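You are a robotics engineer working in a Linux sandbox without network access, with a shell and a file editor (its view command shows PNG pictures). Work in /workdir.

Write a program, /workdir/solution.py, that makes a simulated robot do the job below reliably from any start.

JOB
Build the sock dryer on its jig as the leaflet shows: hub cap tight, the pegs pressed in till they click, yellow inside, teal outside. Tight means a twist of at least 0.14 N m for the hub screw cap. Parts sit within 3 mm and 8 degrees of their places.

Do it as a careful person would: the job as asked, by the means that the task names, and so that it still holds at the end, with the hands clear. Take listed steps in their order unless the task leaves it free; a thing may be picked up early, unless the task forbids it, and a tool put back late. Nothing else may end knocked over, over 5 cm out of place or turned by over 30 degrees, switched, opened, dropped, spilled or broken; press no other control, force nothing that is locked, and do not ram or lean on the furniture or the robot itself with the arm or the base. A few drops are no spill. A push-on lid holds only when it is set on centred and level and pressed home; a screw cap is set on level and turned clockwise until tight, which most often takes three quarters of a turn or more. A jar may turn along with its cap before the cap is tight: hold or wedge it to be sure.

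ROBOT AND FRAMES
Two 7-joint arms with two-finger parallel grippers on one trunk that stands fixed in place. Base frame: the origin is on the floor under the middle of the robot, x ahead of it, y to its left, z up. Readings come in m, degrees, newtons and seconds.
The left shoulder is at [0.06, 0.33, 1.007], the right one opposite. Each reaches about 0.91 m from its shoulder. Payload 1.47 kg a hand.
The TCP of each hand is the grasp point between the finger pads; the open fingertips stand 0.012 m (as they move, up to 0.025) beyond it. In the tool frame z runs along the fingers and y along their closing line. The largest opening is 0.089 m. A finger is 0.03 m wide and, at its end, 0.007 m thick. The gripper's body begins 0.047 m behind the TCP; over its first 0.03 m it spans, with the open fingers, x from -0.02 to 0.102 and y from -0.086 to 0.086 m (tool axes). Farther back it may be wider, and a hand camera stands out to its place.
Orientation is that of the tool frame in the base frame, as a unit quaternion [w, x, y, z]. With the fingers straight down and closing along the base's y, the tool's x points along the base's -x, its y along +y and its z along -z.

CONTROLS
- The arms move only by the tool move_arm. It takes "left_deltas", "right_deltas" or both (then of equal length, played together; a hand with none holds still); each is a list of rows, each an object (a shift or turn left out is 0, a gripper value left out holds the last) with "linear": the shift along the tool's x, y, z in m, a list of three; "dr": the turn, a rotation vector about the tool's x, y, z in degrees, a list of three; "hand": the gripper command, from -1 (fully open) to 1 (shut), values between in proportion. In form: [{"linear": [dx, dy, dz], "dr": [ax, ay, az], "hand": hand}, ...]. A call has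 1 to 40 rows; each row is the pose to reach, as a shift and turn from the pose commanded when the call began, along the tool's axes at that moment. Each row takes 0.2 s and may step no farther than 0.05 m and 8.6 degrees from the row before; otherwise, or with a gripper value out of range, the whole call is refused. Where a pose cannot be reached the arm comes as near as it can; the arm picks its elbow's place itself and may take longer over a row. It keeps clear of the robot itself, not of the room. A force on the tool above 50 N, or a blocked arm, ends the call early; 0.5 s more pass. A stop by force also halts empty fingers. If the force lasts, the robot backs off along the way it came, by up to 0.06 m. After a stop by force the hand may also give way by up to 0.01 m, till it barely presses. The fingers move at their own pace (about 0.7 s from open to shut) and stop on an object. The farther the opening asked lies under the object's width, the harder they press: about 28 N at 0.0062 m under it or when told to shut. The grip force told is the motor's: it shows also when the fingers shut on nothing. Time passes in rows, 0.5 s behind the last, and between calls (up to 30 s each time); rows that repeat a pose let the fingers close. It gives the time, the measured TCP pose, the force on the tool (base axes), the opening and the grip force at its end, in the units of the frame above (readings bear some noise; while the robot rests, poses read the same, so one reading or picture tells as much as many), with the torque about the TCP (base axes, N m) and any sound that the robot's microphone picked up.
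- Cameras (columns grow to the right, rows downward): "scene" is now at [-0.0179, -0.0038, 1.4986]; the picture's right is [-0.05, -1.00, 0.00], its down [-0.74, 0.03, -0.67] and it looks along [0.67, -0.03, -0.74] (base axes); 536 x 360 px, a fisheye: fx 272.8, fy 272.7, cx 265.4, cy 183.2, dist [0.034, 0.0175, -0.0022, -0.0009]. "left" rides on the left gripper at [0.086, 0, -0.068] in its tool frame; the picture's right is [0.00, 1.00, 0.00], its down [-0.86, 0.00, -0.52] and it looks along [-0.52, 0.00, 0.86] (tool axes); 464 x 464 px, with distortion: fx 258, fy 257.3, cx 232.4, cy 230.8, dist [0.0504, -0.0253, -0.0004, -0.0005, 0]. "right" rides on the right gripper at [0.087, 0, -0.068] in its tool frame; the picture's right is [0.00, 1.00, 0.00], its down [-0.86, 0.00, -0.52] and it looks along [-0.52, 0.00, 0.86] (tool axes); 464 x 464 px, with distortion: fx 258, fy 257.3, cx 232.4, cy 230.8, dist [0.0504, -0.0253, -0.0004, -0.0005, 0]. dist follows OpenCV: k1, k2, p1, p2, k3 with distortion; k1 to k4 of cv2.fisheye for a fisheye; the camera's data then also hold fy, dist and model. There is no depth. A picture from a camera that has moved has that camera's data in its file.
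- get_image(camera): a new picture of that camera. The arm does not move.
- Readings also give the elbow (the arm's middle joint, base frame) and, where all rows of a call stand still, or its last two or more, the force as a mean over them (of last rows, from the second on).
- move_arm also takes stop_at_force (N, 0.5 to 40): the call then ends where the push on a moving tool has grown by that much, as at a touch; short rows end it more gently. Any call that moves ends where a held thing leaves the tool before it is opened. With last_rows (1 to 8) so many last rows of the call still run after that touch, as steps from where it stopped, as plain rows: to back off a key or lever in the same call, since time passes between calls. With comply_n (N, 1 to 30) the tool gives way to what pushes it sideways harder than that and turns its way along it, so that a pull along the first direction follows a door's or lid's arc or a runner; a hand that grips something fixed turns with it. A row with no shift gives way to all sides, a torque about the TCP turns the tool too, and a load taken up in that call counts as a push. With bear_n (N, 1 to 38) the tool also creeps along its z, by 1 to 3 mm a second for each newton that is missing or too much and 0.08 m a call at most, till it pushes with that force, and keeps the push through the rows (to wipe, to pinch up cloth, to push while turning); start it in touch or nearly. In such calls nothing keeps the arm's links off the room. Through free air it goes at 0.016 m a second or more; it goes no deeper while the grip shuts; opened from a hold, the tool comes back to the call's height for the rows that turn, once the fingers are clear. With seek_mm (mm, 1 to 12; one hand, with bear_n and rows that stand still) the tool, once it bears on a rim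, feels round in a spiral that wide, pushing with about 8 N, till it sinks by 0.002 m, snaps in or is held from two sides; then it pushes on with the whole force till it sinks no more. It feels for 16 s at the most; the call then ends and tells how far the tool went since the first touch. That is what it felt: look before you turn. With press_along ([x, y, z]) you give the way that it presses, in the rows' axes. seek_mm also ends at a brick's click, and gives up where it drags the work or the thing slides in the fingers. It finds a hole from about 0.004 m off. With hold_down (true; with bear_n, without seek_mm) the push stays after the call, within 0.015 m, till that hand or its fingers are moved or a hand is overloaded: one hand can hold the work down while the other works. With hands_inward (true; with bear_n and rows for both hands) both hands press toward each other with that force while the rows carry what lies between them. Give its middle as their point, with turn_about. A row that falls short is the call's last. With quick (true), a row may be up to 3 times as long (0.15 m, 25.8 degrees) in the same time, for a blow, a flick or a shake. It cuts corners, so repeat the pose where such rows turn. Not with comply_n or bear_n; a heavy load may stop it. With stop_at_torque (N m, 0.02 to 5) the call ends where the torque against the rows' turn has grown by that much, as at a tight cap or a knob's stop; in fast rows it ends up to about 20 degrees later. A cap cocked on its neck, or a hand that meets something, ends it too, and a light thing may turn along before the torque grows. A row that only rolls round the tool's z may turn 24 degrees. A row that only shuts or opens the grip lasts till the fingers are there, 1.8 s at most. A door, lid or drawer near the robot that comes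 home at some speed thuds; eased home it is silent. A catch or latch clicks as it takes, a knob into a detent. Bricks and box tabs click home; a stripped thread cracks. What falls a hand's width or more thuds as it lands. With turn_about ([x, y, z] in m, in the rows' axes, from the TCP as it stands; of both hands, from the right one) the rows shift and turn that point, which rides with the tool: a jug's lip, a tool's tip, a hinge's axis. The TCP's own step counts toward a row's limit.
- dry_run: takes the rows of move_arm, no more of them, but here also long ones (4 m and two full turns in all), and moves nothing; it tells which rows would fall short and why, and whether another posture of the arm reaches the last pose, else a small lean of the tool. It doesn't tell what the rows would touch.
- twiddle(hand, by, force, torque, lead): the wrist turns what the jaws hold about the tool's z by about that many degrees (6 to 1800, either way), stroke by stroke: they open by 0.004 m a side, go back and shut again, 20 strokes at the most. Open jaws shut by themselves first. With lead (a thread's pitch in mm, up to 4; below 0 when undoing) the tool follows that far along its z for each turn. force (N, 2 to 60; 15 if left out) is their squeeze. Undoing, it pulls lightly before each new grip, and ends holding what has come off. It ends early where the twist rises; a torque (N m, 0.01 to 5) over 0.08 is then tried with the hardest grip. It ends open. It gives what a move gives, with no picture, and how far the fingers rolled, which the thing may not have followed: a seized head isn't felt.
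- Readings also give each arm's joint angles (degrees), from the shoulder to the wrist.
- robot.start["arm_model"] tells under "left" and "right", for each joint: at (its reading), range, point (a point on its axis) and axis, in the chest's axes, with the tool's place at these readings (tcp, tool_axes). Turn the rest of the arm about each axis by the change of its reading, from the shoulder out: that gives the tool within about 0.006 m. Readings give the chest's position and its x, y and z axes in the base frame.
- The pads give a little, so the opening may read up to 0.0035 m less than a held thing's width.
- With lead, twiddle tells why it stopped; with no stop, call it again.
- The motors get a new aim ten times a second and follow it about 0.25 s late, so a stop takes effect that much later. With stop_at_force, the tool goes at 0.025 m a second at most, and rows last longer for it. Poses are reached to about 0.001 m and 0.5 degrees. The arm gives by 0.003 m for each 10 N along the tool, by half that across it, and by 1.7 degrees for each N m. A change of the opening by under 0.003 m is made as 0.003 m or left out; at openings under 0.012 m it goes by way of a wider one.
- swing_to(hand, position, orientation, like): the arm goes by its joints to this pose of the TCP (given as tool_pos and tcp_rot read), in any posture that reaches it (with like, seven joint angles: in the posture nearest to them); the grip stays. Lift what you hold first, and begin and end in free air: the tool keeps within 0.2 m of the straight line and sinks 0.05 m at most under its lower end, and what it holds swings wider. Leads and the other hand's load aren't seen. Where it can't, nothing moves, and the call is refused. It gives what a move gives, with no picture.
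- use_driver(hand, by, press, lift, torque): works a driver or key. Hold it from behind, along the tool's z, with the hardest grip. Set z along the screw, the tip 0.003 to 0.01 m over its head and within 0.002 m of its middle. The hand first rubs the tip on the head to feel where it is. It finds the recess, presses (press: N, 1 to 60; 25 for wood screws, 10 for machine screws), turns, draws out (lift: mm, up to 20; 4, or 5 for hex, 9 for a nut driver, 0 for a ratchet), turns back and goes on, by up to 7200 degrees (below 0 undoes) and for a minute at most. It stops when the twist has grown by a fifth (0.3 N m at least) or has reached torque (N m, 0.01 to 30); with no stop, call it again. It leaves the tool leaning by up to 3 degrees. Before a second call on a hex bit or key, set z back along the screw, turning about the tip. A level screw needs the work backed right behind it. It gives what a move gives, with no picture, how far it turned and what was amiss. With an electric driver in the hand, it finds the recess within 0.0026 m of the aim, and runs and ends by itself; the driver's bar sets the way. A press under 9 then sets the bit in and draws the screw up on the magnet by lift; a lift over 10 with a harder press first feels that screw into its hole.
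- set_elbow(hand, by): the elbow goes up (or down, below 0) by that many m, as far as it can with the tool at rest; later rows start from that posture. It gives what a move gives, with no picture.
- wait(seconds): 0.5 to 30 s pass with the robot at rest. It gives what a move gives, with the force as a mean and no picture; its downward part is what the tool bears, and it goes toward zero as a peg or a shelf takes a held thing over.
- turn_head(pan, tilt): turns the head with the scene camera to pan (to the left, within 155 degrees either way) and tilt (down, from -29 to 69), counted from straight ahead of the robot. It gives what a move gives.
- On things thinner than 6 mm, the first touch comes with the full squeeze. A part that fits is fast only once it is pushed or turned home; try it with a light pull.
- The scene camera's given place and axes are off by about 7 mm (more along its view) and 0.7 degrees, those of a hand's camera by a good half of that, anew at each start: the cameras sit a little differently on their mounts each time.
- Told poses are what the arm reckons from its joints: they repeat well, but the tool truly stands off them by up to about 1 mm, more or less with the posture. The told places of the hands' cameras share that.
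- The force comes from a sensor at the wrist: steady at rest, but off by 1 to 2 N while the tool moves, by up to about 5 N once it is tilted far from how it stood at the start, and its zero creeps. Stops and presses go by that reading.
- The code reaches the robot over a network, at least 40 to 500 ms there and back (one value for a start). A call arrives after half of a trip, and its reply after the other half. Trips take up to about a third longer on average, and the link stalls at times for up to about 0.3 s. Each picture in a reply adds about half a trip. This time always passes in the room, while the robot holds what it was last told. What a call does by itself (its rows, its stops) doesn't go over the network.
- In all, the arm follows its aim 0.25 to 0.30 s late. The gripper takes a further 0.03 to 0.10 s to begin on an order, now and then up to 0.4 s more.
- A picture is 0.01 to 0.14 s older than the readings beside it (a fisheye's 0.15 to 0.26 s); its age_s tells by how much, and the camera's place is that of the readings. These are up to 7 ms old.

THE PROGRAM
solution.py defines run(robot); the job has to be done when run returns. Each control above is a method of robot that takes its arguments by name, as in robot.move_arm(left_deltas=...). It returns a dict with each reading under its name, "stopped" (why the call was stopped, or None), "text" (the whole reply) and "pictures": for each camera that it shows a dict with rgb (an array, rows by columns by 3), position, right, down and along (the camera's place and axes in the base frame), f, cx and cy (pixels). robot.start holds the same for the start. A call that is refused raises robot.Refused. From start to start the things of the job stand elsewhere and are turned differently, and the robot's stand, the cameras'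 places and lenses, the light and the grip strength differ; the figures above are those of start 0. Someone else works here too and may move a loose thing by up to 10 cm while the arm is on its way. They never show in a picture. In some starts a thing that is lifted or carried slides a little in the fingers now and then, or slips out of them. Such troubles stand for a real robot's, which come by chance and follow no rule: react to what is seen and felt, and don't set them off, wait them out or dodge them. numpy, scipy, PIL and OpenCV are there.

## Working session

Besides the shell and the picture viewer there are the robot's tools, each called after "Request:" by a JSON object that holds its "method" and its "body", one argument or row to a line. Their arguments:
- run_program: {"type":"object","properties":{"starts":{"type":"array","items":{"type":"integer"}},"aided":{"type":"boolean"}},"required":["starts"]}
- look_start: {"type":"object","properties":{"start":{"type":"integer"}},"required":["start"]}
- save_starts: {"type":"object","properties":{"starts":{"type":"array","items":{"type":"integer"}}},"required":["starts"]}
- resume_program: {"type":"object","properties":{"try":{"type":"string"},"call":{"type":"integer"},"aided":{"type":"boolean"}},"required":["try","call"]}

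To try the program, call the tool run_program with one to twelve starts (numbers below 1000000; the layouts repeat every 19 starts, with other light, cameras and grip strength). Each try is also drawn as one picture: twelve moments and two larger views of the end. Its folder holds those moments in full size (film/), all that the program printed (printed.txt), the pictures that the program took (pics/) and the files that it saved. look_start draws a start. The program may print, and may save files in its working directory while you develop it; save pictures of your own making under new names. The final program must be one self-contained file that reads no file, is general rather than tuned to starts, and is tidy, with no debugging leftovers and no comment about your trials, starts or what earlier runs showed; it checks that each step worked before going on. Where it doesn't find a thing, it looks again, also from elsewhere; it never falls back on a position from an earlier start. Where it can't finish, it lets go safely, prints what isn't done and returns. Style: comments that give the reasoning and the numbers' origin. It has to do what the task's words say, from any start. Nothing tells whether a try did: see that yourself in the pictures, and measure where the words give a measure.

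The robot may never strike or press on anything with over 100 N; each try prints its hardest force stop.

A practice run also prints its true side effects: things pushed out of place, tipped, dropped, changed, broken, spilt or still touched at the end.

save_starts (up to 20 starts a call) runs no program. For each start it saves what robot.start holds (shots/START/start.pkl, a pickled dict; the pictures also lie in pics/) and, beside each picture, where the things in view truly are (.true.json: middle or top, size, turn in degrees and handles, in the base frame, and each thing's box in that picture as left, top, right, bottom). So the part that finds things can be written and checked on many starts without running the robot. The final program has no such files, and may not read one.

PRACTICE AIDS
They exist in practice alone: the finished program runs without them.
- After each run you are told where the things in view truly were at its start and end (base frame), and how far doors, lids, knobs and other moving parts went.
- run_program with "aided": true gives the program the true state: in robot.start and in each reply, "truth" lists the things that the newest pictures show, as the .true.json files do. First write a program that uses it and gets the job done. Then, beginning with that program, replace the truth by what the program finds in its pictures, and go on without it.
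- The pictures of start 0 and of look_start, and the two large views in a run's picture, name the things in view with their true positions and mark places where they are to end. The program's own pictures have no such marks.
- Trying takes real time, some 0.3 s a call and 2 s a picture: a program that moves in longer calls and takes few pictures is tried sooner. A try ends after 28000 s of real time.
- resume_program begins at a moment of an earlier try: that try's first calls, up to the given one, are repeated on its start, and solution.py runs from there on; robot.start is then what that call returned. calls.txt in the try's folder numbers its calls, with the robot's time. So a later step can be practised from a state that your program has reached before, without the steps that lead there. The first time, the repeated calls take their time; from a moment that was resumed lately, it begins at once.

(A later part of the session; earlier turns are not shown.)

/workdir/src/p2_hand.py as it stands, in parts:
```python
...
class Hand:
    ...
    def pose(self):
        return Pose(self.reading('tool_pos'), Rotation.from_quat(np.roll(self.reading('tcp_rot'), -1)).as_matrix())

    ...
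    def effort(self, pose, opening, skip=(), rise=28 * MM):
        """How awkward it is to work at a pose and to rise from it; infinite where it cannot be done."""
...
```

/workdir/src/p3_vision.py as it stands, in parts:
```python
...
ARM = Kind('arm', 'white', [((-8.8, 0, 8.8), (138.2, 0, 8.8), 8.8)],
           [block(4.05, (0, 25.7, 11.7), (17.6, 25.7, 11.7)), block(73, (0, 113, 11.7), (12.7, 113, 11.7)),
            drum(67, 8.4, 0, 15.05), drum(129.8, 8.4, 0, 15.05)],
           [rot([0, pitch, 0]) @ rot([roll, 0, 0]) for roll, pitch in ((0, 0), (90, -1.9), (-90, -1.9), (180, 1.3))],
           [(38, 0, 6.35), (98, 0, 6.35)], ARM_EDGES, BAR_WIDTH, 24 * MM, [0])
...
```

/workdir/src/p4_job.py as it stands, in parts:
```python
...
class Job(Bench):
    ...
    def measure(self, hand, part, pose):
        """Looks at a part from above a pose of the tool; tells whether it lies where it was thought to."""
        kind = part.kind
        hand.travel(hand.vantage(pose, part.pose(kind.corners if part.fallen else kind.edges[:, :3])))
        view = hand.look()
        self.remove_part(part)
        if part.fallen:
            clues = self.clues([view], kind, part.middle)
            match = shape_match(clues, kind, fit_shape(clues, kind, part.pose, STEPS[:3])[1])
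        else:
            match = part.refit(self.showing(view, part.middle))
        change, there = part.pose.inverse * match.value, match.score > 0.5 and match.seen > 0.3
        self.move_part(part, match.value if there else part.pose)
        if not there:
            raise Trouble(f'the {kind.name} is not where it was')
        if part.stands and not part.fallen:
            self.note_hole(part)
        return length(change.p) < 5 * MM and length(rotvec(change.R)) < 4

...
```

```bash
cd /workdir && sed -n 421,816p src/p4_job.py
```

```text
        if part.kind in PEGS:
            return self.in_rack(part)
        rests = ARM.rests[1:3] if part.rest is ARM.rests[3] else ARM.rests[:1]
        middle = BOARD_RADIUS - 78 * MM + ARM_MIDDLE
        return self.roomy(part, [level(self.hub.p + BOARD * UP + middle * heading(angle), angle) * rest
                                 for angle in range(0, 360, 10) for rest in rests], ['jig'])

    def spots(self, part):
        """Poses in easy reach at which a part can rest in the attitude that it has."""
        if part.stands:
            return self.in_rack(part)
        poses = [level(place, yaw) * part.rest for place in self.cells(0)[::12, ::12].reshape(-1, 3)
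                 for yaw in range(0, 360, 30) if self.on_table(place[None])]
        return [pose for pose in poses
                if self.awkwardness(part, pose) == 0 and self.on_table(pose(part.kind.corners))]

    def leads_on(self, part, goal):
        """Whether a part could be brought a step farther from a goal."""
        pose, kind = part.pose, part.kind
        self.move_part(part, goal)
        if part.fallen:
            ways = self.ways(part, part.rough_grips(), self.rightings(part))
        else:
            ways = self.ways(part, part.grips(), [self.seat(kind, slot) * level([0, 0, 0], turn)
                                                  for slot in self.open[kind] for turn in kind.turns])
        way = next(ways, None)
        self.move_part(part, pose)
        return way is not None

    def relay(self, part):
        """Rights a part, or carries it to where it can be righted or taken; tells whether there was a way."""
        if self.room.gap(part.skin, set(self.room.solids) - {'jig'} | set(self.under(part))) < 3 * MM:
            return False  # it reaches under the board
        for goals in (self.rightings, self.spots):
            ways = itertools.islice(self.ways(part, part.rough_grips(), goals(part)), 40)
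            for hand, held, goal in ways:
                if self.leads_on(part, goal):
                    if self.take(hand, part, held):
                        askew = part.askew
                        hand.move(hand.aim + 28 * MM * UP, careful=True)
                        self.set_down(hand, goal)
                        if askew:  # then it is not known how it lay in the fingers
                            self.find_again(part, goal)
                    return True
        return False

    def set_down(self, hand, goal):
        """Puts the part in the fingers down loose, at a goal on the table or the board, or in the rack."""
        part, pose = hand.part, goal * hand.held.inverse
        if not Part(part.kind, goal).stands:
            hand.touch(self.lower(hand, pose, 16 * MM), 4 * MM)
        elif not any(hand.feel(self.lower(hand, pose + aside * MM * pose.R[:, 1], STUD_LENGTH + 6 * MM), 6 * MM)
                     for aside in (0, 2, -2)):  # a hole takes a stud that is up to 1.5 mm off
            raise Trouble(f'the {part.kind.name} does not go into the rack')
        self.let_go(hand)
        self.move_part(part, goal)

    # ------------------------------------------------------------------------------ shifting

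    def awkwardness(self, part, pose):
        """How far a part at a pose is from lying in easy reach with room round it."""
        skin = balls(pose, part.kind.skin)
        point = pose(part.kind.handles[0])
        # Upright, the tool reaches 0.71 m; the round cap can be taken with the tool leaning outwards.
        far = min(length((point - hand.shoulder)[:2]) for hand in self.workers) - (0.8 if part.kind is CAP else 0.66)
        from_board = np.linalg.norm((skin[:, :3] - self.hub.p)[:, :2], axis=1).min() - BOARD_RADIUS
        return (max(0, far) + (0 if self.on_board(point) else 2 * max(0, 60 * MM - from_board))
                + 2 * max(0, 22 * MM - self.room.gap(skin, (part, 'table', 'jig'))))

    def slides(self, part, end):
        """Whether a part can slide to a pose without meeting anything or getting farther under the board."""
        way = [balls(pose, part.kind.skin) for pose in [part.pose] + between(part.pose, end, 10 * MM, 5)]
        gaps = [self.room.gap(skin, (part, *self.under(part))) for skin in way]
        stays = (length((end(part.kind.middle) - self.hub.p)[:2]) < BOARD_RADIUS - 20 * MM
                 if self.on_board(part.middle) else self.on_table(way[-1][:, :3]))
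        return stays and min(gaps) >= min(gaps[0] - 0.5 * MM, 4 * MM)

    def fingertips(self, part):
        """Poses in which the shut fingers' lowest edge rests on top of a part, the easiest first."""
        hull, found = gripper_hull(0)[:, :3], []
        for hand in self.workers:
            azimuth = hand.azimuth(part.middle)
            if part.kind is CAP:
                spots = [part.pose.p + CAP_HEIGHT * UP - 9 * MM * heading(angle)
                         for angle in (azimuth, bearing(self.hub.p - part.middle))]
            else:
                spots = part.pose(part.kind.handles) + BAR_TOP / 2 * UP
            for spot, askew, lean, spin in itertools.product(spots, (0, -15, 15, -30, 30, -50, 50),
                                                             (0, 12, 24, 35, 45, 55), range(-90, 91, 30)):
                R = tool(azimuth + askew, lean) @ rot(spin * UP)
                heights = hull @ R[2]
                pose = Pose(spot - R @ hull[heights < heights.min() + 0.1 * MM].mean(0), R)
                found.append((hand.effort(pose, 0, [part], rise=0) + abs(askew) / 100, hand, pose))
        return [(hand, pose) for effort, hand, pose in sorted(found, key=lambda way: way[0]) if effort < np.inf]

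    def shift(self, kind):
        """Slides a part that cannot be taken where it lies, by the way that gains the most."""
        parts, options = self.loose(kind), []
        for part in (part for part in parts if not part.stands):
            now = self.awkwardness(part, part.pose)
            for angle, distance in itertools.product(range(0, 360, 10), np.array([20, 40, 65, 90, 130, 180]) * MM):
                way = distance * heading(angle)
                after = self.awkwardness(part, part.pose + way) + 0.1 * distance
                # Where no way gains anything, the next best one still changes what there is to choose from.
                options.append((after > now - 5 * MM, now, after, part, way))
        fingertips = functools.cache(self.fingertips)
        for *_, part, way in sorted(options, key=lambda option: option[:3]):
            for hand, start in fingertips(part) if self.slides(part, part.pose + way) else []:
                ends = [hand.raised(pose, 25 * MM) for pose in (start, start + way)]
                if (hand.fits(between(start, start + way, 15 * MM, 1) + ends, 0, [part], gap=3 * MM)
                        and all(hand.posture(pose) is not None for pose in ends)):
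                    return self.slide(self.use(hand), part, start, way)
        raise Trouble(f'no {kind.name} lies where it can be taken' if parts else f'no {kind.name} is in sight')

    def slide(self, hand, part, start, way):
        """Presses on a part with some 3 N and draws it along: the fingers grip it better than the table does."""
        if part.fallen:  # it may lag behind by half the way, and the fingers are not to run off its end
            way = way * min(1, 45 * MM / length(way))
        hand.grip(0)
        before = part.middle
        if not self.measure(hand, part, start):
            return
        # Pressed behind its middle, a narrow arm does not tip over.
        start = start + (part.middle - before - 2.5 * MM * way / length(way))
        hand.travel(hand.raised(start, 25 * MM))
        hand.move(hand.raised(start, 6 * MM), careful=True)
        if hand.touch(start, 6 * MM) > -4 * MM:
            hand.play([hand.pose + -2 * MM * UP])
            hand.line(hand.aim + way, 5 * MM, stop_at_force=10)
        hand.move(hand.raised(hand.pose, 25 * MM))
        self.find_again(part, part.pose + way)

    def find_again(self, part, pose):
        """Looks for a part that should now lie about at a pose."""
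        self.move_part(part, pose)
        if part.fallen or self.on_board(part.middle):
            self.remove_part(part)
            if self.examine(part.kind, part.middle):
                return
        elif view := self.look_at(part.middle, 0.26):
            for _, found in self.spot_parts(view):
                nearest = min(self.parts, key=lambda known: length(known.middle - found.middle))
                if nearest is part and found.kind is part.kind:
                    return self.move_part(part, found.pose)
        raise Trouble(f'the {part.kind.name} is not where it was put')

    # ------------------------------------------------------------------------------ fitting

    def fit_one(self, kind):
        """Fits one more part of a kind, or makes one ready for that."""
        if any(self.relay(part) for part in self.loose(kind) if part.fallen):
            return
        plan = self.plan(kind)
        if plan is None:
            if not any(self.relay(part) for part in self.loose(kind)
                       if not part.fallen and (part.stands or self.on_board(part.middle))):
                self.shift(kind)
        elif self.take(plan.hand, plan.part, plan.held):
            self.lift(plan.hand)
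            fitter = {ARM: self.seat_arm, CAP: self.set_cap}.get(kind, self.press_peg)
            fitter(plan.hand, plan.slot, level([0, 0, 0], plan.turn))

    def note_fitted(self, kind, slot):
        self.open[kind].remove(slot)
        self.troubles = 0
        self.room.put((kind, slot), *kind.solids(self.seat(kind, slot)))

    def bring(self, hand, seat, points):
        """Carries the part to where the points are in sight, near its seat; gives the view from there."""
        hand.travel(hand.vantage(seat * hand.held.inverse, points))
        view = hand.look()
        self.check_hold(hand, view)
        return hand.past_load(view)

    def hub_shift(self, hand, seat):
        """How far the hub is from its mean place for this hand, as it has play and the arm has errors."""
        view = self.bring(hand, seat, self.hub(HUB_EDGES[:, :3]))
        match = fit_pose([view], 'white', HUB_EDGES, self.hub, (2, 2, 0.8, 0, 0, 0.2))
        if match.score < 0.5:
            raise Trouble('the hub is not seen well')
        return match.value.p - self.hub.p

    def placing(self, hand, seat):
        """The tool's pose that puts the part in the fingers at a seat."""
        pose = seat * hand.held.inverse
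        if not hand.fits([pose], hand.opening, [(CAP, 0)], gap=0):
            raise Trouble(f'the {hand.part.kind.name} is held so that it cannot be fitted')
        return pose

    def lower(self, hand, pose, height):
        """Brings the tool exactly over a pose, to a height; gives that pose for the part as it now hangs."""
        part = hand.part
        hand.travel(hand.raised(pose, height + part.slack + 12 * MM))
        hand.move(hand.raised(pose, height + part.slack), careful=True)
        if part.slack and hand.line(pose + height * UP, 2 * MM, stop_at_force=4):
            slid = hand.pose.p[2] - pose.p[2] - height + 8 * MM  # 6 mm of air, 2 mm into the hole's mouth
            hand.held, pose = hand.held * Pose(-slid * UP), pose + slid * UP
        return pose

    def seat_arm(self, hand, slot, turn):
        seat = self.seat(ARM, slot)
        seat = seat + self.hub_shift(hand, seat)
        pose = self.lower(hand, self.placing(hand, seat), ARM_HEIGHT + 3 * MM)
        hand.feel(pose, 2 * MM)
        if hand.pose.p[2] > pose.p[2] + 4 * MM:
            raise Trouble('the arm does not go down on its pin')
        self.let_go(hand)
        match = fit_pose([hand.look()], 'white', ARM_EDGES, seat, (1.5, 1.5, 1.5, 0, 1, 2))
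        # The hub has 3 mm of play; an arm that is not on its pin stands at least 6 mm higher.
        if match.score < 0.6 or np.any(np.abs(match.value.p - seat.p) > np.array([5, 5, 3]) * MM):
            raise Trouble('the arm does not lie in its slot')
        self.note_fitted(ARM, slot)

    def set_cap(self, hand, slot, turn):
        seat = self.seat(CAP, slot) * turn
        seat = seat + self.hub_shift(hand, seat)
        # On top of the post it would stand 4 mm higher.
        if not hand.feel(self.lower(hand, self.placing(hand, seat), 9 * MM), 2.5 * MM):
            raise Trouble('the cap does not go onto its post')
        self.note_fitted(CAP, slot)
        self.let_go(hand)

    def press_peg(self, hand, slot, turn):
        kind, line = hand.part.kind, self.seat(ARM, slot)
        socket = arc(SOCKETS[kind is TEAL] / MM, 15, 10)[:, :3]
        view = self.bring(hand, on_socket(line, kind) * turn, line(np.vstack([socket] * 12 + [BAR_EDGES[:, :3]])))
        arm = self.fit_seated_arm(view, slot)
        pose = self.lower(hand, self.placing(hand, on_socket(arm, kind) * turn), STUD_LENGTH + 6 * MM)
        if not hand.feel(pose, STUD_LENGTH - 1 * MM):
            raise Trouble(f'the {kind.name} does not find its socket')
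        height = hand.pose.p[2]
        snapped = hand.press(pose)
        # The arm can still swing on its pin: while the push eases, the peg brings it onto its line.
        hand.ease(line * arm.inverse * pose if snapped else pose)
        if not snapped and hand.pose.p[2] > height - 1.5 * MM:
            raise Trouble(f'the {kind.name} does not go into its socket')
        if not snapped:  # it sticks part way in, and a pull would lift the whole dryer off its jig
            self.flaws.append(f'a {kind.name} stands in its socket but has not clicked')
        self.note_fitted(kind, slot)
        self.let_go(hand)

    def fit_seated_arm(self, view, slot):
        """The pose of an arm in the hub, which lets it swing by 6 degrees."""
        line = self.seat(ARM, slot)
        pegs = [self.seat(kind, slot)(kind.skin[:, :3]) for kind in PEGS if slot not in self.open[kind]]
        view = view.hiding(pegs + [self.hub(CAP.skin[:, :3])])
        guess = search(view, 'white', BAR_EDGES, line, (3, 9, 6), (1, 1, 1))
        start = np.r_[np.zeros(5), wrap(guess.yaw - line.yaw)]
        start[:2] = line.inverse(guess.p)[:2] / MM
        match = fit([view], 'white', lambda x: [placed(ARM_EDGES, view.pose.inverse * line * offset(x))],
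                    (2, 1.5, 0.8, 0, 0, 3), (3, 2, 1.5), start)
        if match.score < 0.5 or match.seen < 0.15:
            raise Trouble('the arm in the hub is not seen well')
        return line * offset(match.value)

    # ------------------------------------------------------------------------------ the cap

    def tighten(self):
        """Turns the cap down in strokes with the hand that needs to lean least."""
        def at(hand, cap, angle, lean):  # the fingertips keep 3 mm over the flange, or they would turn it back
            return pinch(cap + 5 * MM * UP, hand.azimuth(cap) + angle, lean, CAP.width)

        cap = self.seat(CAP, 0).p
        ways = [(lean - sweep / 2, hand, lean, sweep) for hand in self.workers for lean in range(0, 46, 3)
                for sweep in (54, 39, 24) if all(hand.effort(at(hand, cap, angle, lean), CAP.opening, [(CAP, 0)]) < np.inf
                                                 for angle in (-sweep, 0, sweep))]
        if not ways:
            raise Trouble('no hand can turn the cap')
        _, hand, lean, sweep = min(ways, key=lambda way: way[0])
        self.use(hand).grip(CAP.opening)
        turned = 0
        while turned < 6 * 360:  # it takes about three turns
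            hand.travel(hand.vantage(at(hand, cap, 0, lean), cap + CAP_EDGES[:, :3]))
            match = fit_pose([hand.look()], 'teal', CAP_EDGES, level(cap), (2, 2, 3, 0, 0, 0), (6, 4, 2, 1.5))
            if match.score < 0.6:
                raise Trouble('the cap is not on its post')
            cap, angle = match.value.p, 0
            hand.travel(hand.raised(at(hand, cap, 0, lean), 30 * MM))
            if hand.line(at(hand, cap, 0, lean), 4 * MM, stop_at_force=4):  # the picture tells the height badly
                cap = cap + (hand.pose.p[2] - at(hand, cap, 0, lean).p[2] + 3 * MM) * UP
            hand.move(at(hand, cap, 0, lean))
            for _ in range(360 // (2 * sweep)):
                hand.play([at(hand, cap, step, lean) for step in np.linspace(angle, sweep, 17)[1:]])
                hand.grip(0)
                if abs(hand.opening - CAP.width) > 2.5 * MM:
                    raise Trouble('the fingers missed the cap')
                rest = hand.reading('ft_torque')[2]
                stopped = hand.play([at(hand, cap, step, lean) for step in np.arange(sweep - 3, -sweep - 1, -3)],
                                    stop_at_torque=0.12)
                angle = wrap(hand.pose.yaw - hand.azimuth(cap)) if stopped else -sweep
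                for _ in range(12 if stopped else 0):
                    angle -= 1.5
                    hand.play([at(hand, cap, angle, lean)])
                    self.tight = hand.reading('ft_torque')[2] - rest > 0.19
                    if self.tight:
                        hand.play([hand.pose])
                        break
                turned += sweep - angle
                hand.grip(CAP.opening)
                if self.tight:
                    break
            hand.move(hand.raised(hand.aim, 30 * MM))
            if self.tight:
                return self.room.put((CAP, 0), *CAP.solids(self.hub))
        raise Trouble('the cap does not get tight')

    # ------------------------------------------------------------------------------ the whole

    def free(self, hand):
        """Takes a hand back from what it touches, and puts down what it holds: if it can, where that came from."""
        hand.aim = hand.pose
        if hand.part is not None and not hand.part.fills(hand.opening):
            hand.part = None
        if hand.part is None and hand.reading('grip_force') > 5:
            hand.grip(hand.opening + 12 * MM)
        if hand.gap(hand.pose, hand.opening, load=hand.load) < 20 * MM:
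            hand.move(hand.raised(hand.pose, 30 * MM), careful=True)
        if hand.part is not None:
            try:
                self.set_down(hand, hand.part.pose)
            except Trouble:
                if hand.part is None or not hand.part.fills(hand.opening):
                    raise
                hand.touch(Pose(np.r_[hand.pose.p[:2], self.room.table], hand.pose.R), 0)
                self.let_go(hand)

    def recover(self):
        """After a trouble, frees the hands and looks at everything afresh."""
        for hand in self.workers:
            self.free(hand)
        views = self.survey()
        missing = [kind for kind, slots in self.open.items() for _ in range(len(slots) - len(self.loose(kind)))]
        if missing:  # then the board and the table before it count too
            views += filter(None, [self.look_at(self.frame([x, y, BOARD - TABLE]), 0.3)
                                   for x, y in ((-0.2, -0.08), (0, -0.08), (0, 0.08), (-0.2, 0.08))])
        for kind in missing[:3]:
            self.seek(kind, views)

    def persist(self, step, done):
        """Repeats a step until it is done, with a fresh look after each trouble."""
        muddled = False
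        for _ in range(60):
            try:
                if muddled:
                    self.recover()
                    muddled = False
                if done():
                    return
                step()
            except Trouble as trouble:
                self.troubles += 1
                if self.troubles > 5:
                    raise
                print(f'Looking again, as {trouble}.')
                muddled = True
        raise Trouble('it makes no headway')

    def prepare(self):
        self.set_up()
        self.survey()

    def build(self):
        self.prepare()
        for kind in (ARM, CAP, YELLOW, TEAL):
            self.persist(lambda: self.fit_one(kind), lambda: not self.open[kind])
            if kind is CAP:
                self.persist(self.tighten, lambda: self.tight)

    def withdraw(self):
        """Leaves the hands empty and clear of the work."""
        for hand in self.hands:
            try:
                self.free(hand)
                self.park(hand)
            except Trouble as trouble:
                print(f'The {hand.side} hand stays where it is, as {trouble}.')

    def undone(self):
        return ([f'{len(slots)} x {kind.name} still to be fitted' for kind, slots in self.open.items() if slots]
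                + ['the cap is not tight'] * (not self.tight) + self.flaws)


def on_socket(arm, kind):
    """The pose of a peg that is home in its socket of an arm."""
    return arm * Pose([SOCKETS[kind is TEAL], 0, SOCKET_TOP + PEG_LENGTH - STUD_LENGTH])


def run(robot):
    job = Job(robot)
    try:
        job.build()
    except Trouble as trouble:
        print(f'Giving up, as {trouble}.')
    job.withdraw()
    undone = job.undone()
    print(f'Not done: {"; ".join(undone)}.' if undone else 'The sock dryer is built.')
```

```bash
cd /workdir && python3 - <<'EOF'
import re
p='src/p4_job.py'
s=open(p).read()
old="""        change, there = part.pose.inverse * match.value, match.score > 0.5 and match.seen > 0.3
"""
new="""        # An arm on its back shows three quarters of the edges of an upright one.
        there = match.seen > 0.3 and match.score > (0.8 if kind is ARM and not part.fallen else 0.5)
        change = part.pose.inverse * match.value
"""
assert old in s
s=s.replace(old,new)
old="""                found.append((hand.effort(pose, 0, [part], rise=0) + abs(askew) / 100, hand, pose))
"""
new="""                chance = part.fallen * self.dice.random()  # so that a touch that slips is not tried over and over
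                found.append((hand.effort(pose, 0, [part], rise=0) + abs(askew) / 100 + chance, hand, pose))
"""
assert old in s
s=s.replace(old,new)
open(p,'w').write(s)
EOF
dev/build.sh dev/trace.py; cat dev/tr.sh dev/tc.sh dev/ev.sh; cat src/p2_hand.py
```

```text
#!/bin/sh
# tr.sh RUN [from] [to]: the trace without calls and pictures
awk -v a=${2:-0} -v b=${3:-99999} '{n=substr($1,2)+0} n>=a && n<=b' /workdir/runs/$1/trace.txt | grep -v '^#[0-9]*      \|  picture ' | grep -v '(False, ' | cut -c1-150
#!/bin/sh
awk -v a=${2:-0} -v b=${3:-99999} '{n=substr($1,2)+0} n>=a && n<=b' /workdir/runs/$1/trace.txt | sed "s/{'stop_at_force': \([0-9]*\)}/s\1/; s/the force on the tool changed.*//" | cut -c1-190
#!/bin/sh
# ev.sh RUN [a b]: drop-related events
/workdir/dev/tr.sh $1 $2 $3 | grep -E 'DROP|TROUBLE|examine|set_down|slide |press|tighten' | grep -v 'emulated\|fit_one TROUBLE' | sed -E 's/array//g; s/(teal peg|yellow peg|arm) //g; s/ +/ /g; s/\(\(\[[^]]*\]\), //; s/([0-9])\.[0-9]*([] ])/\1\2/g' | cut -c1-100
# ---------------------------------------------------------------------------------- the robot

# From the arm model: the wrist's last bend lies 247 mm behind the TCP and 76 mm off the tool's axis,
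# and at most 649 mm from the shoulder.  The last 4 mm are left unused, as the arm gets inexact there.
WRIST_BACK, WRIST_ASIDE, STRETCH = 247 * MM, 76 * MM, 645 * MM
NO_LOAD = np.zeros((0, 4))


class Link:
    """The robot and its newest readings, shared by both hands."""

    def __init__(self, robot):
        self.robot, self.readings = robot, robot.start

    def call(self, control, **arguments):
        try:
            self.readings = getattr(self.robot, control)(**arguments)
        except self.robot.Refused as refusal:
            raise Trouble(f'{control} was refused: {refusal}')
        return self.readings

    def heard(self, *sounds):
        lines = [line for line in self.readings['text'].splitlines() if line.startswith('heard')]
        return any(sound in line for line in lines for sound in sounds)

    def picture(self, camera):
        return self.robot.get_image(camera=camera)['pictures'][camera]


class Hand:
    """One arm: its kinematics, its clearance in the room, and its moves."""

    def __init__(self, link, side, room):
        self.link, self.side, self.room = link, side, room
        start = link.robot.start
        model = start['arm_model'][side]
        chest = Pose(start['chest position'], np.array(start['chest axes']).T)
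        self.zero, self.limits = np.array(model['at']), np.array(model['range'], float)
        self.points, self.axes = chest(model['point']), np.array(model['axis']) @ chest.R.T
        self.axes /= np.linalg.norm(self.axes, axis=1)[:, None]
        self.end = chest * Pose(model['tcp'], np.array(model['tool_axes']).T)
        self.shoulder = self.points[0]
        self.aim = self.pose  # the pose last commanded; under a push it differs from the measured one
        self.part, self.held = None, None  # the part in the fingers, and its pose in the tool frame
        self.view = View(link.picture(side))
        self.camera = self.pose.inverse * self.view.told
        self.mount, self.white = Pose(), 255

    def reading(self, name):
        return np.array(self.link.readings[f'{self.side}_{name}'], float)

    @property
    def pose(self):
        return Pose(self.reading('tool_pos'), Rotation.from_quat(np.roll(self.reading('tcp_rot'), -1)).as_matrix())

    @property
    def opening(self):
        return float(self.reading('opening'))

    @property
    def force(self):
        return self.reading('contact_force')

    @property
    def load(self):
        """The skin of the part in the fingers.  An upright peg may have slid down as far as the pads go."""
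        if self.part is None:
            return NO_LOAD
        skin = self.part.kind.skin
        return balls(self.held, np.vstack([skin, skin - np.r_[self.part.slack * UP, 0]]))

    def azimuth(self, point):
        return bearing(point - self.shoulder)

    # ------------------------------------------------------------------------------ kinematics

    def forward(self, joints):
        """The tool's pose, and each joint's centre and axis."""
        p, R, points, axes = np.zeros(3), np.eye(3), [], []
        for point, axis, angle in zip(self.points, self.axes, joints - self.zero):
            points.append(p + R @ point)
            axes.append(R @ axis)
            R = R @ rot(axis * angle)
            p = points[-1] - R @ point
        return Pose(p, R) * self.end, np.array(points), np.array(axes)

    def wrist(self, pose):
        """Where the wrist's last bend lies when it is turned towards the shoulder."""
        back = pose.p - WRIST_BACK * pose.R[:, 2]
        aside = self.shoulder - back
        aside -= (aside @ pose.R[:, 2]) * pose.R[:, 2]
        return back + WRIST_ASIDE * aside / max(length(aside), 1e-6)

    def stretch(self, pose):
        return length(self.wrist(pose) - self.shoulder)

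    def solve(self, pose, joints, swivel=0.0):
        """Joint angles for a pose by damped least squares, the third joint near swivel; or None."""
        joints = np.array(joints, float)
        for _ in range(60):
            reached, points, axes = self.forward(joints)
            miss = np.r_[pose.p - reached.p, 0.2 * np.radians(rotvec(pose.R @ reached.R.T)),
                         0.005 * np.radians(swivel - joints[2])]
            J = np.r_[np.cross(axes, reached.p - points).T, 0.2 * axes.T, 0.005 * np.eye(7)[2:3]]
            step = np.degrees(np.linalg.solve(J.T @ J + 2e-5 * np.eye(7), J.T @ miss))
            # 8 degrees are kept from each joint's end for the short straight moves that follow.
            moved = np.clip(joints + step * min(1, 20 / np.abs(step).max()),
                            self.limits[:, 0] + 8, self.limits[:, 1] - 8)
            done, joints = np.abs(moved - joints).max() < 0.05, moved
            if done:
                break
        return joints if length(miss[:6]) < 1.5 * MM else None

    def posture(self, pose):
        """A posture with the elbow up and the wrist little twisted, or None."""
        if self.stretch(pose) > STRETCH + 1e-4:
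            return None
        spin = np.sign(self.axes[0, 2])
        azimuth = self.azimuth(self.wrist(pose))
        turn = -spin * wrap(pose.yaw - azimuth)
        best, best_cost = None, np.inf
        for twist, bend in ((0, 40), (0, -40), (70, 40), (-70, 40)):
            joints = self.solve(pose, [spin * azimuth, 30, 0, 100, twist, bend, wrap(turn - twist)])
            if joints is not None and self.room.gap(self.links(joints)) > 3 * MM:
                cost = 2 * abs(joints[2]) + abs(joints[4]) + 0.3 * abs(joints[6])
                if cost < best_cost:
                    best, best_cost = joints, cost
                if abs(joints[2]) < 10 and abs(joints[4]) < 70:
                    break
        return best

    # ------------------------------------------------------------------------------ clearance

    def links(self, joints):
        """Balls that cover the forearm and the wrist; the radii are from pictures of the arm."""
        _, points, axes = self.forward(joints)
        elbow, wrist = points[3], points[5]
        return np.array([[*(wrist + side * axes[5]), 45 * MM] for side in (-45 * MM, 0, 45 * MM)]
                        + [[*(wrist + share * (elbow - wrist)), 55 * MM] for share in np.linspace(0.25, 1, 6)])

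    def gap(self, pose, opening, skip=(), load=NO_LOAD):
        """Clearance of the gripper and its load at a pose."""
        return self.room.gap(balls(pose, np.vstack([gripper_hull(round(opening, 3)), load])), skip)

    def fits(self, poses, opening, skip=(), load=NO_LOAD, gap=1 * MM):
        return (all(self.stretch(pose) <= STRETCH + 1e-4 for pose in poses)
                and all(self.gap(pose, opening, skip, load) >= gap for pose in poses))

    def raised(self, pose, by):
        """The pose lifted, and drawn towards the shoulder as far as the reach demands."""
        pose = pose + by * UP
        for _ in range(100):
            if self.stretch(pose) <= STRETCH:
                break
            pose = pose + -2 * MM * heading(self.azimuth(self.wrist(pose)))
        return pose

    def effort(self, pose, opening, skip=(), rise=28 * MM):
        """How awkward it is to work at a pose and to rise from it; infinite where it cannot be done."""
        way = [pose + height * UP for height in {0, rise / 2, rise}]
        stretch = max(self.stretch(step) for step in way)
        if pose.R[2, 2] > 0.1 or stretch > STRETCH - 2 * MM:  # the work may prove to be that much farther
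            return np.inf
        gap = min(self.gap(step, opening, skip) for step in way)
        if gap < 1 * MM:
            return np.inf
        tilt = np.degrees(np.arccos(np.clip(-pose.R[2, 2], -1, 1)))
        return (tilt / 30 + abs(wrap(pose.yaw - self.azimuth(pose.p))) / 200
                + max(0, 1 - gap / (6 * MM)) * 2 + max(0, 1 - (STRETCH - stretch) / (15 * MM)) * 2)

    # ------------------------------------------------------------------------------ the camera

    def picture(self):
        """A picture at rest.  Its place is taken from the tool's reading, on which the moves are based too."""
        self.link.call('wait', seconds=0.5)
        picture = self.link.picture(self.side)
        return dict(picture, position=self.pose.p - View(picture).told.R @ self.camera.inverse.p)

    def look(self):
        self.view = View(self.picture(), self.mount, self.white)
        return self.past_gripper(self.view)

    def past_gripper(self, view):
        body = prism((-47, -25, 25, -52, 52), (-55, -27, 27, -52, 52), 0)
        pose = view.told * self.camera.inverse
        return view.hiding([pose(part[:, :3]) for part in finger_parts(self.opening) + [body]])

    def past_load(self, view):
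        return view.hiding([(view.told * self.camera.inverse * self.held)(self.part.kind.skin[:, :3])] if self.part else [])

    def viewpoint(self, target, distance, yaw, lean):
        """A pose from which the camera looks straight at the target, leaning more if need be; or None."""
        for more in range(0, 65 - lean, 5):
            camera = Pose(R=tool(yaw, lean + more)) * self.camera
            pose = Pose(target - camera([0, 0, distance]), tool(yaw, lean + more))
            if self.fits([pose], FULL_OPENING, gap=20 * MM) and self.posture(pose) is not None:
                return pose

    def vantage(self, pose, points):
        """The pose just above and beside the given one from which most of the points are in sight.

        The arm's errors change little over so short a way, so what is measured there holds at the pose."""
        view = self.past_load(self.past_gripper(self.view))
        options = []
        for up, back, aside in itertools.product((45, 60, 80, 110), (0, 25, 50, 75), (0, 25, -25, 50, -50)):
            option = self.raised(pose + level([0, 0, 0], pose.yaw)([-back, aside, 0]) * MM, up * MM)
            pixels = view.lens((option * self.camera * self.mount).inverse(points))
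            seen = sample(view.clear, pixels[None], cv2.INTER_NEAREST).mean()
            options.append((length(option.p - pose.p) / 0.2 - seen, option))
        for _, option in sorted(options, key=lambda pair: pair[0]):
            if self.fits([option], self.opening, load=self.load, gap=10 * MM) and self.posture(option) is not None:
                return option
        raise Trouble(f'the {self.side} hand has no place to look from')

    # ------------------------------------------------------------------------------ moves

    def play(self, poses, opening=None, **options):
        """Runs through the poses, one a row; tells whether the call was stopped."""
        here = self.aim.inverse
        rows = [{'linear': (here * pose).p.tolist(), 'dr': rotvec((here * pose).R).tolist()} for pose in poses]
        if opening is not None:
            for row in rows:
                row['hand'] = float(np.clip(1 - 2 * opening / FULL_OPENING, -1, 1))
        reply = self.link.call('move_arm', **{self.side + '_deltas': rows}, **options)
        # The robot takes the measured pose as its new aim after a stop or a shortfall.
        self.aim = self.pose if reply['stopped'] or 'out of reach' in reply['text'] else poses[-1]
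        return bool(reply['stopped'])

    def grip(self, opening):
        if abs(opening - self.opening) > 1.5 * MM:
            self.play([self.aim] * 2, opening)

    def line(self, pose, step=25 * MM, opening=None, **options):
        """A straight move, in calls of 40 rows at the most; tells whether it was stopped."""
        for _ in range(8):
            poses = between(self.aim, pose, step, 7)
            if self.play(poses[:40], opening, **options):
                return True
            if len(poses) <= 40:
                break
        return False

    def move(self, pose, careful=False, opening=None):
        """A straight move through free air.  Near things it goes slowly and stops at a touch."""
        touch = {'stop_at_force': 6} if careful else {}
        for _ in range(2):  # after a push the aim may be off at first
            if self.line(pose, (5 if careful else 25) * MM, opening, **touch):
                raise Trouble(f'the {self.side} hand was stopped on its way')
            if length(self.pose.p - pose.p) < 2 * MM:
                return
            self.aim = self.pose
        if length(self.pose.p - pose.p) > 4 * MM:
            raise Trouble(f'the {self.side} hand fell short')

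    def touch(self, pose, beyond):
        """Comes down towards a pose until something is felt; tells how far above the pose that was."""
        for _ in range(2):  # a chamfer may stop it once
            self.line(pose + -beyond * UP, 2 * MM, stop_at_force=4)
            if self.pose.p[2] < pose.p[2] + 2 * MM:
                break
        return self.pose.p[2] - pose.p[2]

    def feel(self, pose, limit):
        """Sets the part down at a pose; tells whether it found its hole or pin.

        Where it stands higher than the limit it may have slid in the fingers, which it can only do along
        the pads.  So it is tried every 2 mm along them, and left at the lowest place."""
        heights, step = {}, 0
        for _ in range(12):
            heights[step] = self.touch(pose + 2 * MM * step * heading(pose.yaw), 4 * MM)
            if heights[step] < limit:
                return True
            # Touches repeat to 0.4 mm, and a chamfer lets a part down by 1.5 mm.
            best = min(heights, key=heights.get)
            found = max(heights.values()) - heights[best] > 0.9 * MM
            untried = [other for other in ((best - 1, best + 1) if found else (1, -1, 2, -2, 3, -3))
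                       if other not in heights]
            if not untried and (not found or heights[step] < heights[best] + 0.3 * MM):
                return found
            step, clear = (untried + [best])[0], (max(heights.values()) + 4 * MM) * UP
            self.play([Pose(np.r_[self.pose.p[:2], pose.p[2]], pose.R) + clear] * 3)
            self.play([pose + 2 * MM * step * heading(pose.yaw) + clear + rise * UP for rise in (3 * MM, 0)])
        return False

    def press(self, pose):
        """Pushes down towards a pose, harder and harder until a snap is heard; tells whether it was.

        The push grows by only 0.6 to 1 N for each millimetre of aim, and it bends the arm aside and tilts
        the tool.  So each step also takes out most of what the tool has strayed from its line.  That sets
        a peg upright, too, that has slid in the fingers."""
        rest, first = self.force[2], self.pose
        for step in range(26):
            here, line = self.pose, first.towards(pose, np.clip((step - 1) / 3, 0, 1))
            spare = 37 - (self.force[2] - rest)  # push fits take up to about 35 N
            if spare < 1 or here.p[2] < pose.p[2] - 8 * MM:
                break
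            if here.p[2] - self.aim.p[2] < 28 * MM:
                back = Pose(0.7 * (line.p - here.p) * [1, 1, 0], rot(0.7 * rotvec(pose.R @ here.R.T)))
                self.play([Pose(self.aim.p + back.p - 3 * MM * UP, back.R @ self.aim.R)])
            else:  # an arm that ends a row 35 mm short counts as blocked, so the rest is one slow row
                self.play(between(self.aim, here.towards(self.aim, 2), 45 * MM, 8)[:1], stop_at_force=spare)
            if self.link.heard('snap', 'click'):
                return True
        return False

    def ease(self, pose):
        """Lets the push die down to 1 or 2 N while the tool goes over a pose."""
        end = Pose(np.r_[pose.p[:2], self.pose.p[2] - 1 * MM], pose.R)
        self.play([self.aim.towards(end, share) for share in np.sin(np.linspace(0, np.pi / 2, 13)[1:]) ** 2])

    def swing_is_clear(self, start, end, gap):
        for joints in np.linspace(start, end, int(np.abs(end - start).max() / 2.5) + 2):
            if (self.gap(self.forward(joints)[0], self.opening, load=self.load) < gap
                    or self.room.gap(self.links(joints)) < gap):
                return False
        return True

    def travel(self, goal):
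        """Goes to a pose in free air, no higher than need be, so that a part would not fall far.

        Long straight moves let the elbow sink towards the table; so the arm swings by its joints to
        a chosen posture above the goal and comes down from there."""
        here, now = self.pose, self.reading('joint angles')
        gap = 16 * MM  # the arm model is good to 6 mm, and a swing is fast
        if (length(goal.p - here.p) < 0.1 and length(rotvec(here.R.T @ goal.R)) < 12
                and self.fits(between(here, goal, 10 * MM, 4), self.opening, load=self.load, gap=8 * MM)):
            return self.move(goal)
        final = self.posture(goal)
        if final is None:
            raise Trouble(f'the {self.side} hand cannot reach its goal')
        lifts = np.array([0, 20, 40, 65, 90, 120, 160, 210, 260]) * MM
        starts = [(lift, self.raised(here, lift)) for lift in lifts]
        starts = [(lift, pose, self.solve(pose, now, now[2]) if lift else now) for lift, pose in starts]
        ends = [(lift, self.raised(goal, lift)) for lift in lifts]
        ends = [(lift, pose, self.solve(pose, final, final[2])) for lift, pose in ends]
        starts, ends = ([(lift, pose, joints) for lift, pose, joints in options if joints is not None
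                         and self.gap(pose, self.opening, load=self.load) >= gap] for options in (starts, ends))
        for (up, start, first), (down, end, last) in sorted(itertools.product(starts, ends),
                                                            key=lambda pair: pair[0][0] + pair[1][0]):
            if self.swing_is_clear(first, last, gap):
                if up:
                    self.move(start)
                self.swing(end, last)
                if down:
                    self.move(goal, careful=self.gap(goal, self.opening, load=self.load) < gap)
                return
        raise Trouble(f'the {self.side} hand has no clear way to its goal')

    def swing(self, pose, joints, halvings=3):
        """Swings by the joints, all in step.

        Where that arc strays 0.2 m from the straight line or sags by 0.05 m, the robot refuses it or takes
        another way than the one that was checked; so arcs that come near those limits are made in halves."""
        postures = np.linspace(self.reading('joint angles'), joints, 9)
        way = np.array([self.forward(posture)[0].p for posture in postures])
        strays = np.linalg.norm(way - np.linspace(way[0], way[-1], 9), axis=1).max()
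        if not halvings or strays < 0.1 and way[:, 2].min() > way[[0, -1], 2].min() - 35 * MM:
            try:
                reply = self.link.call('swing_to', hand=self.side, position=pose.p.tolist(), like=joints.tolist(),
                                       orientation=np.roll(Rotation.from_matrix(pose.R).as_quat(), 1).tolist())
            except Trouble:
                if not halvings:
                    raise
            else:
                self.aim = self.pose if reply['stopped'] else pose
                if reply['stopped']:
                    raise Trouble(f'the {self.side} hand was stopped in a swing')
                return
        self.swing(self.forward(postures[4])[0], postures[4], halvings - 1)
        self.swing(pose, joints, halvings - 1)
```

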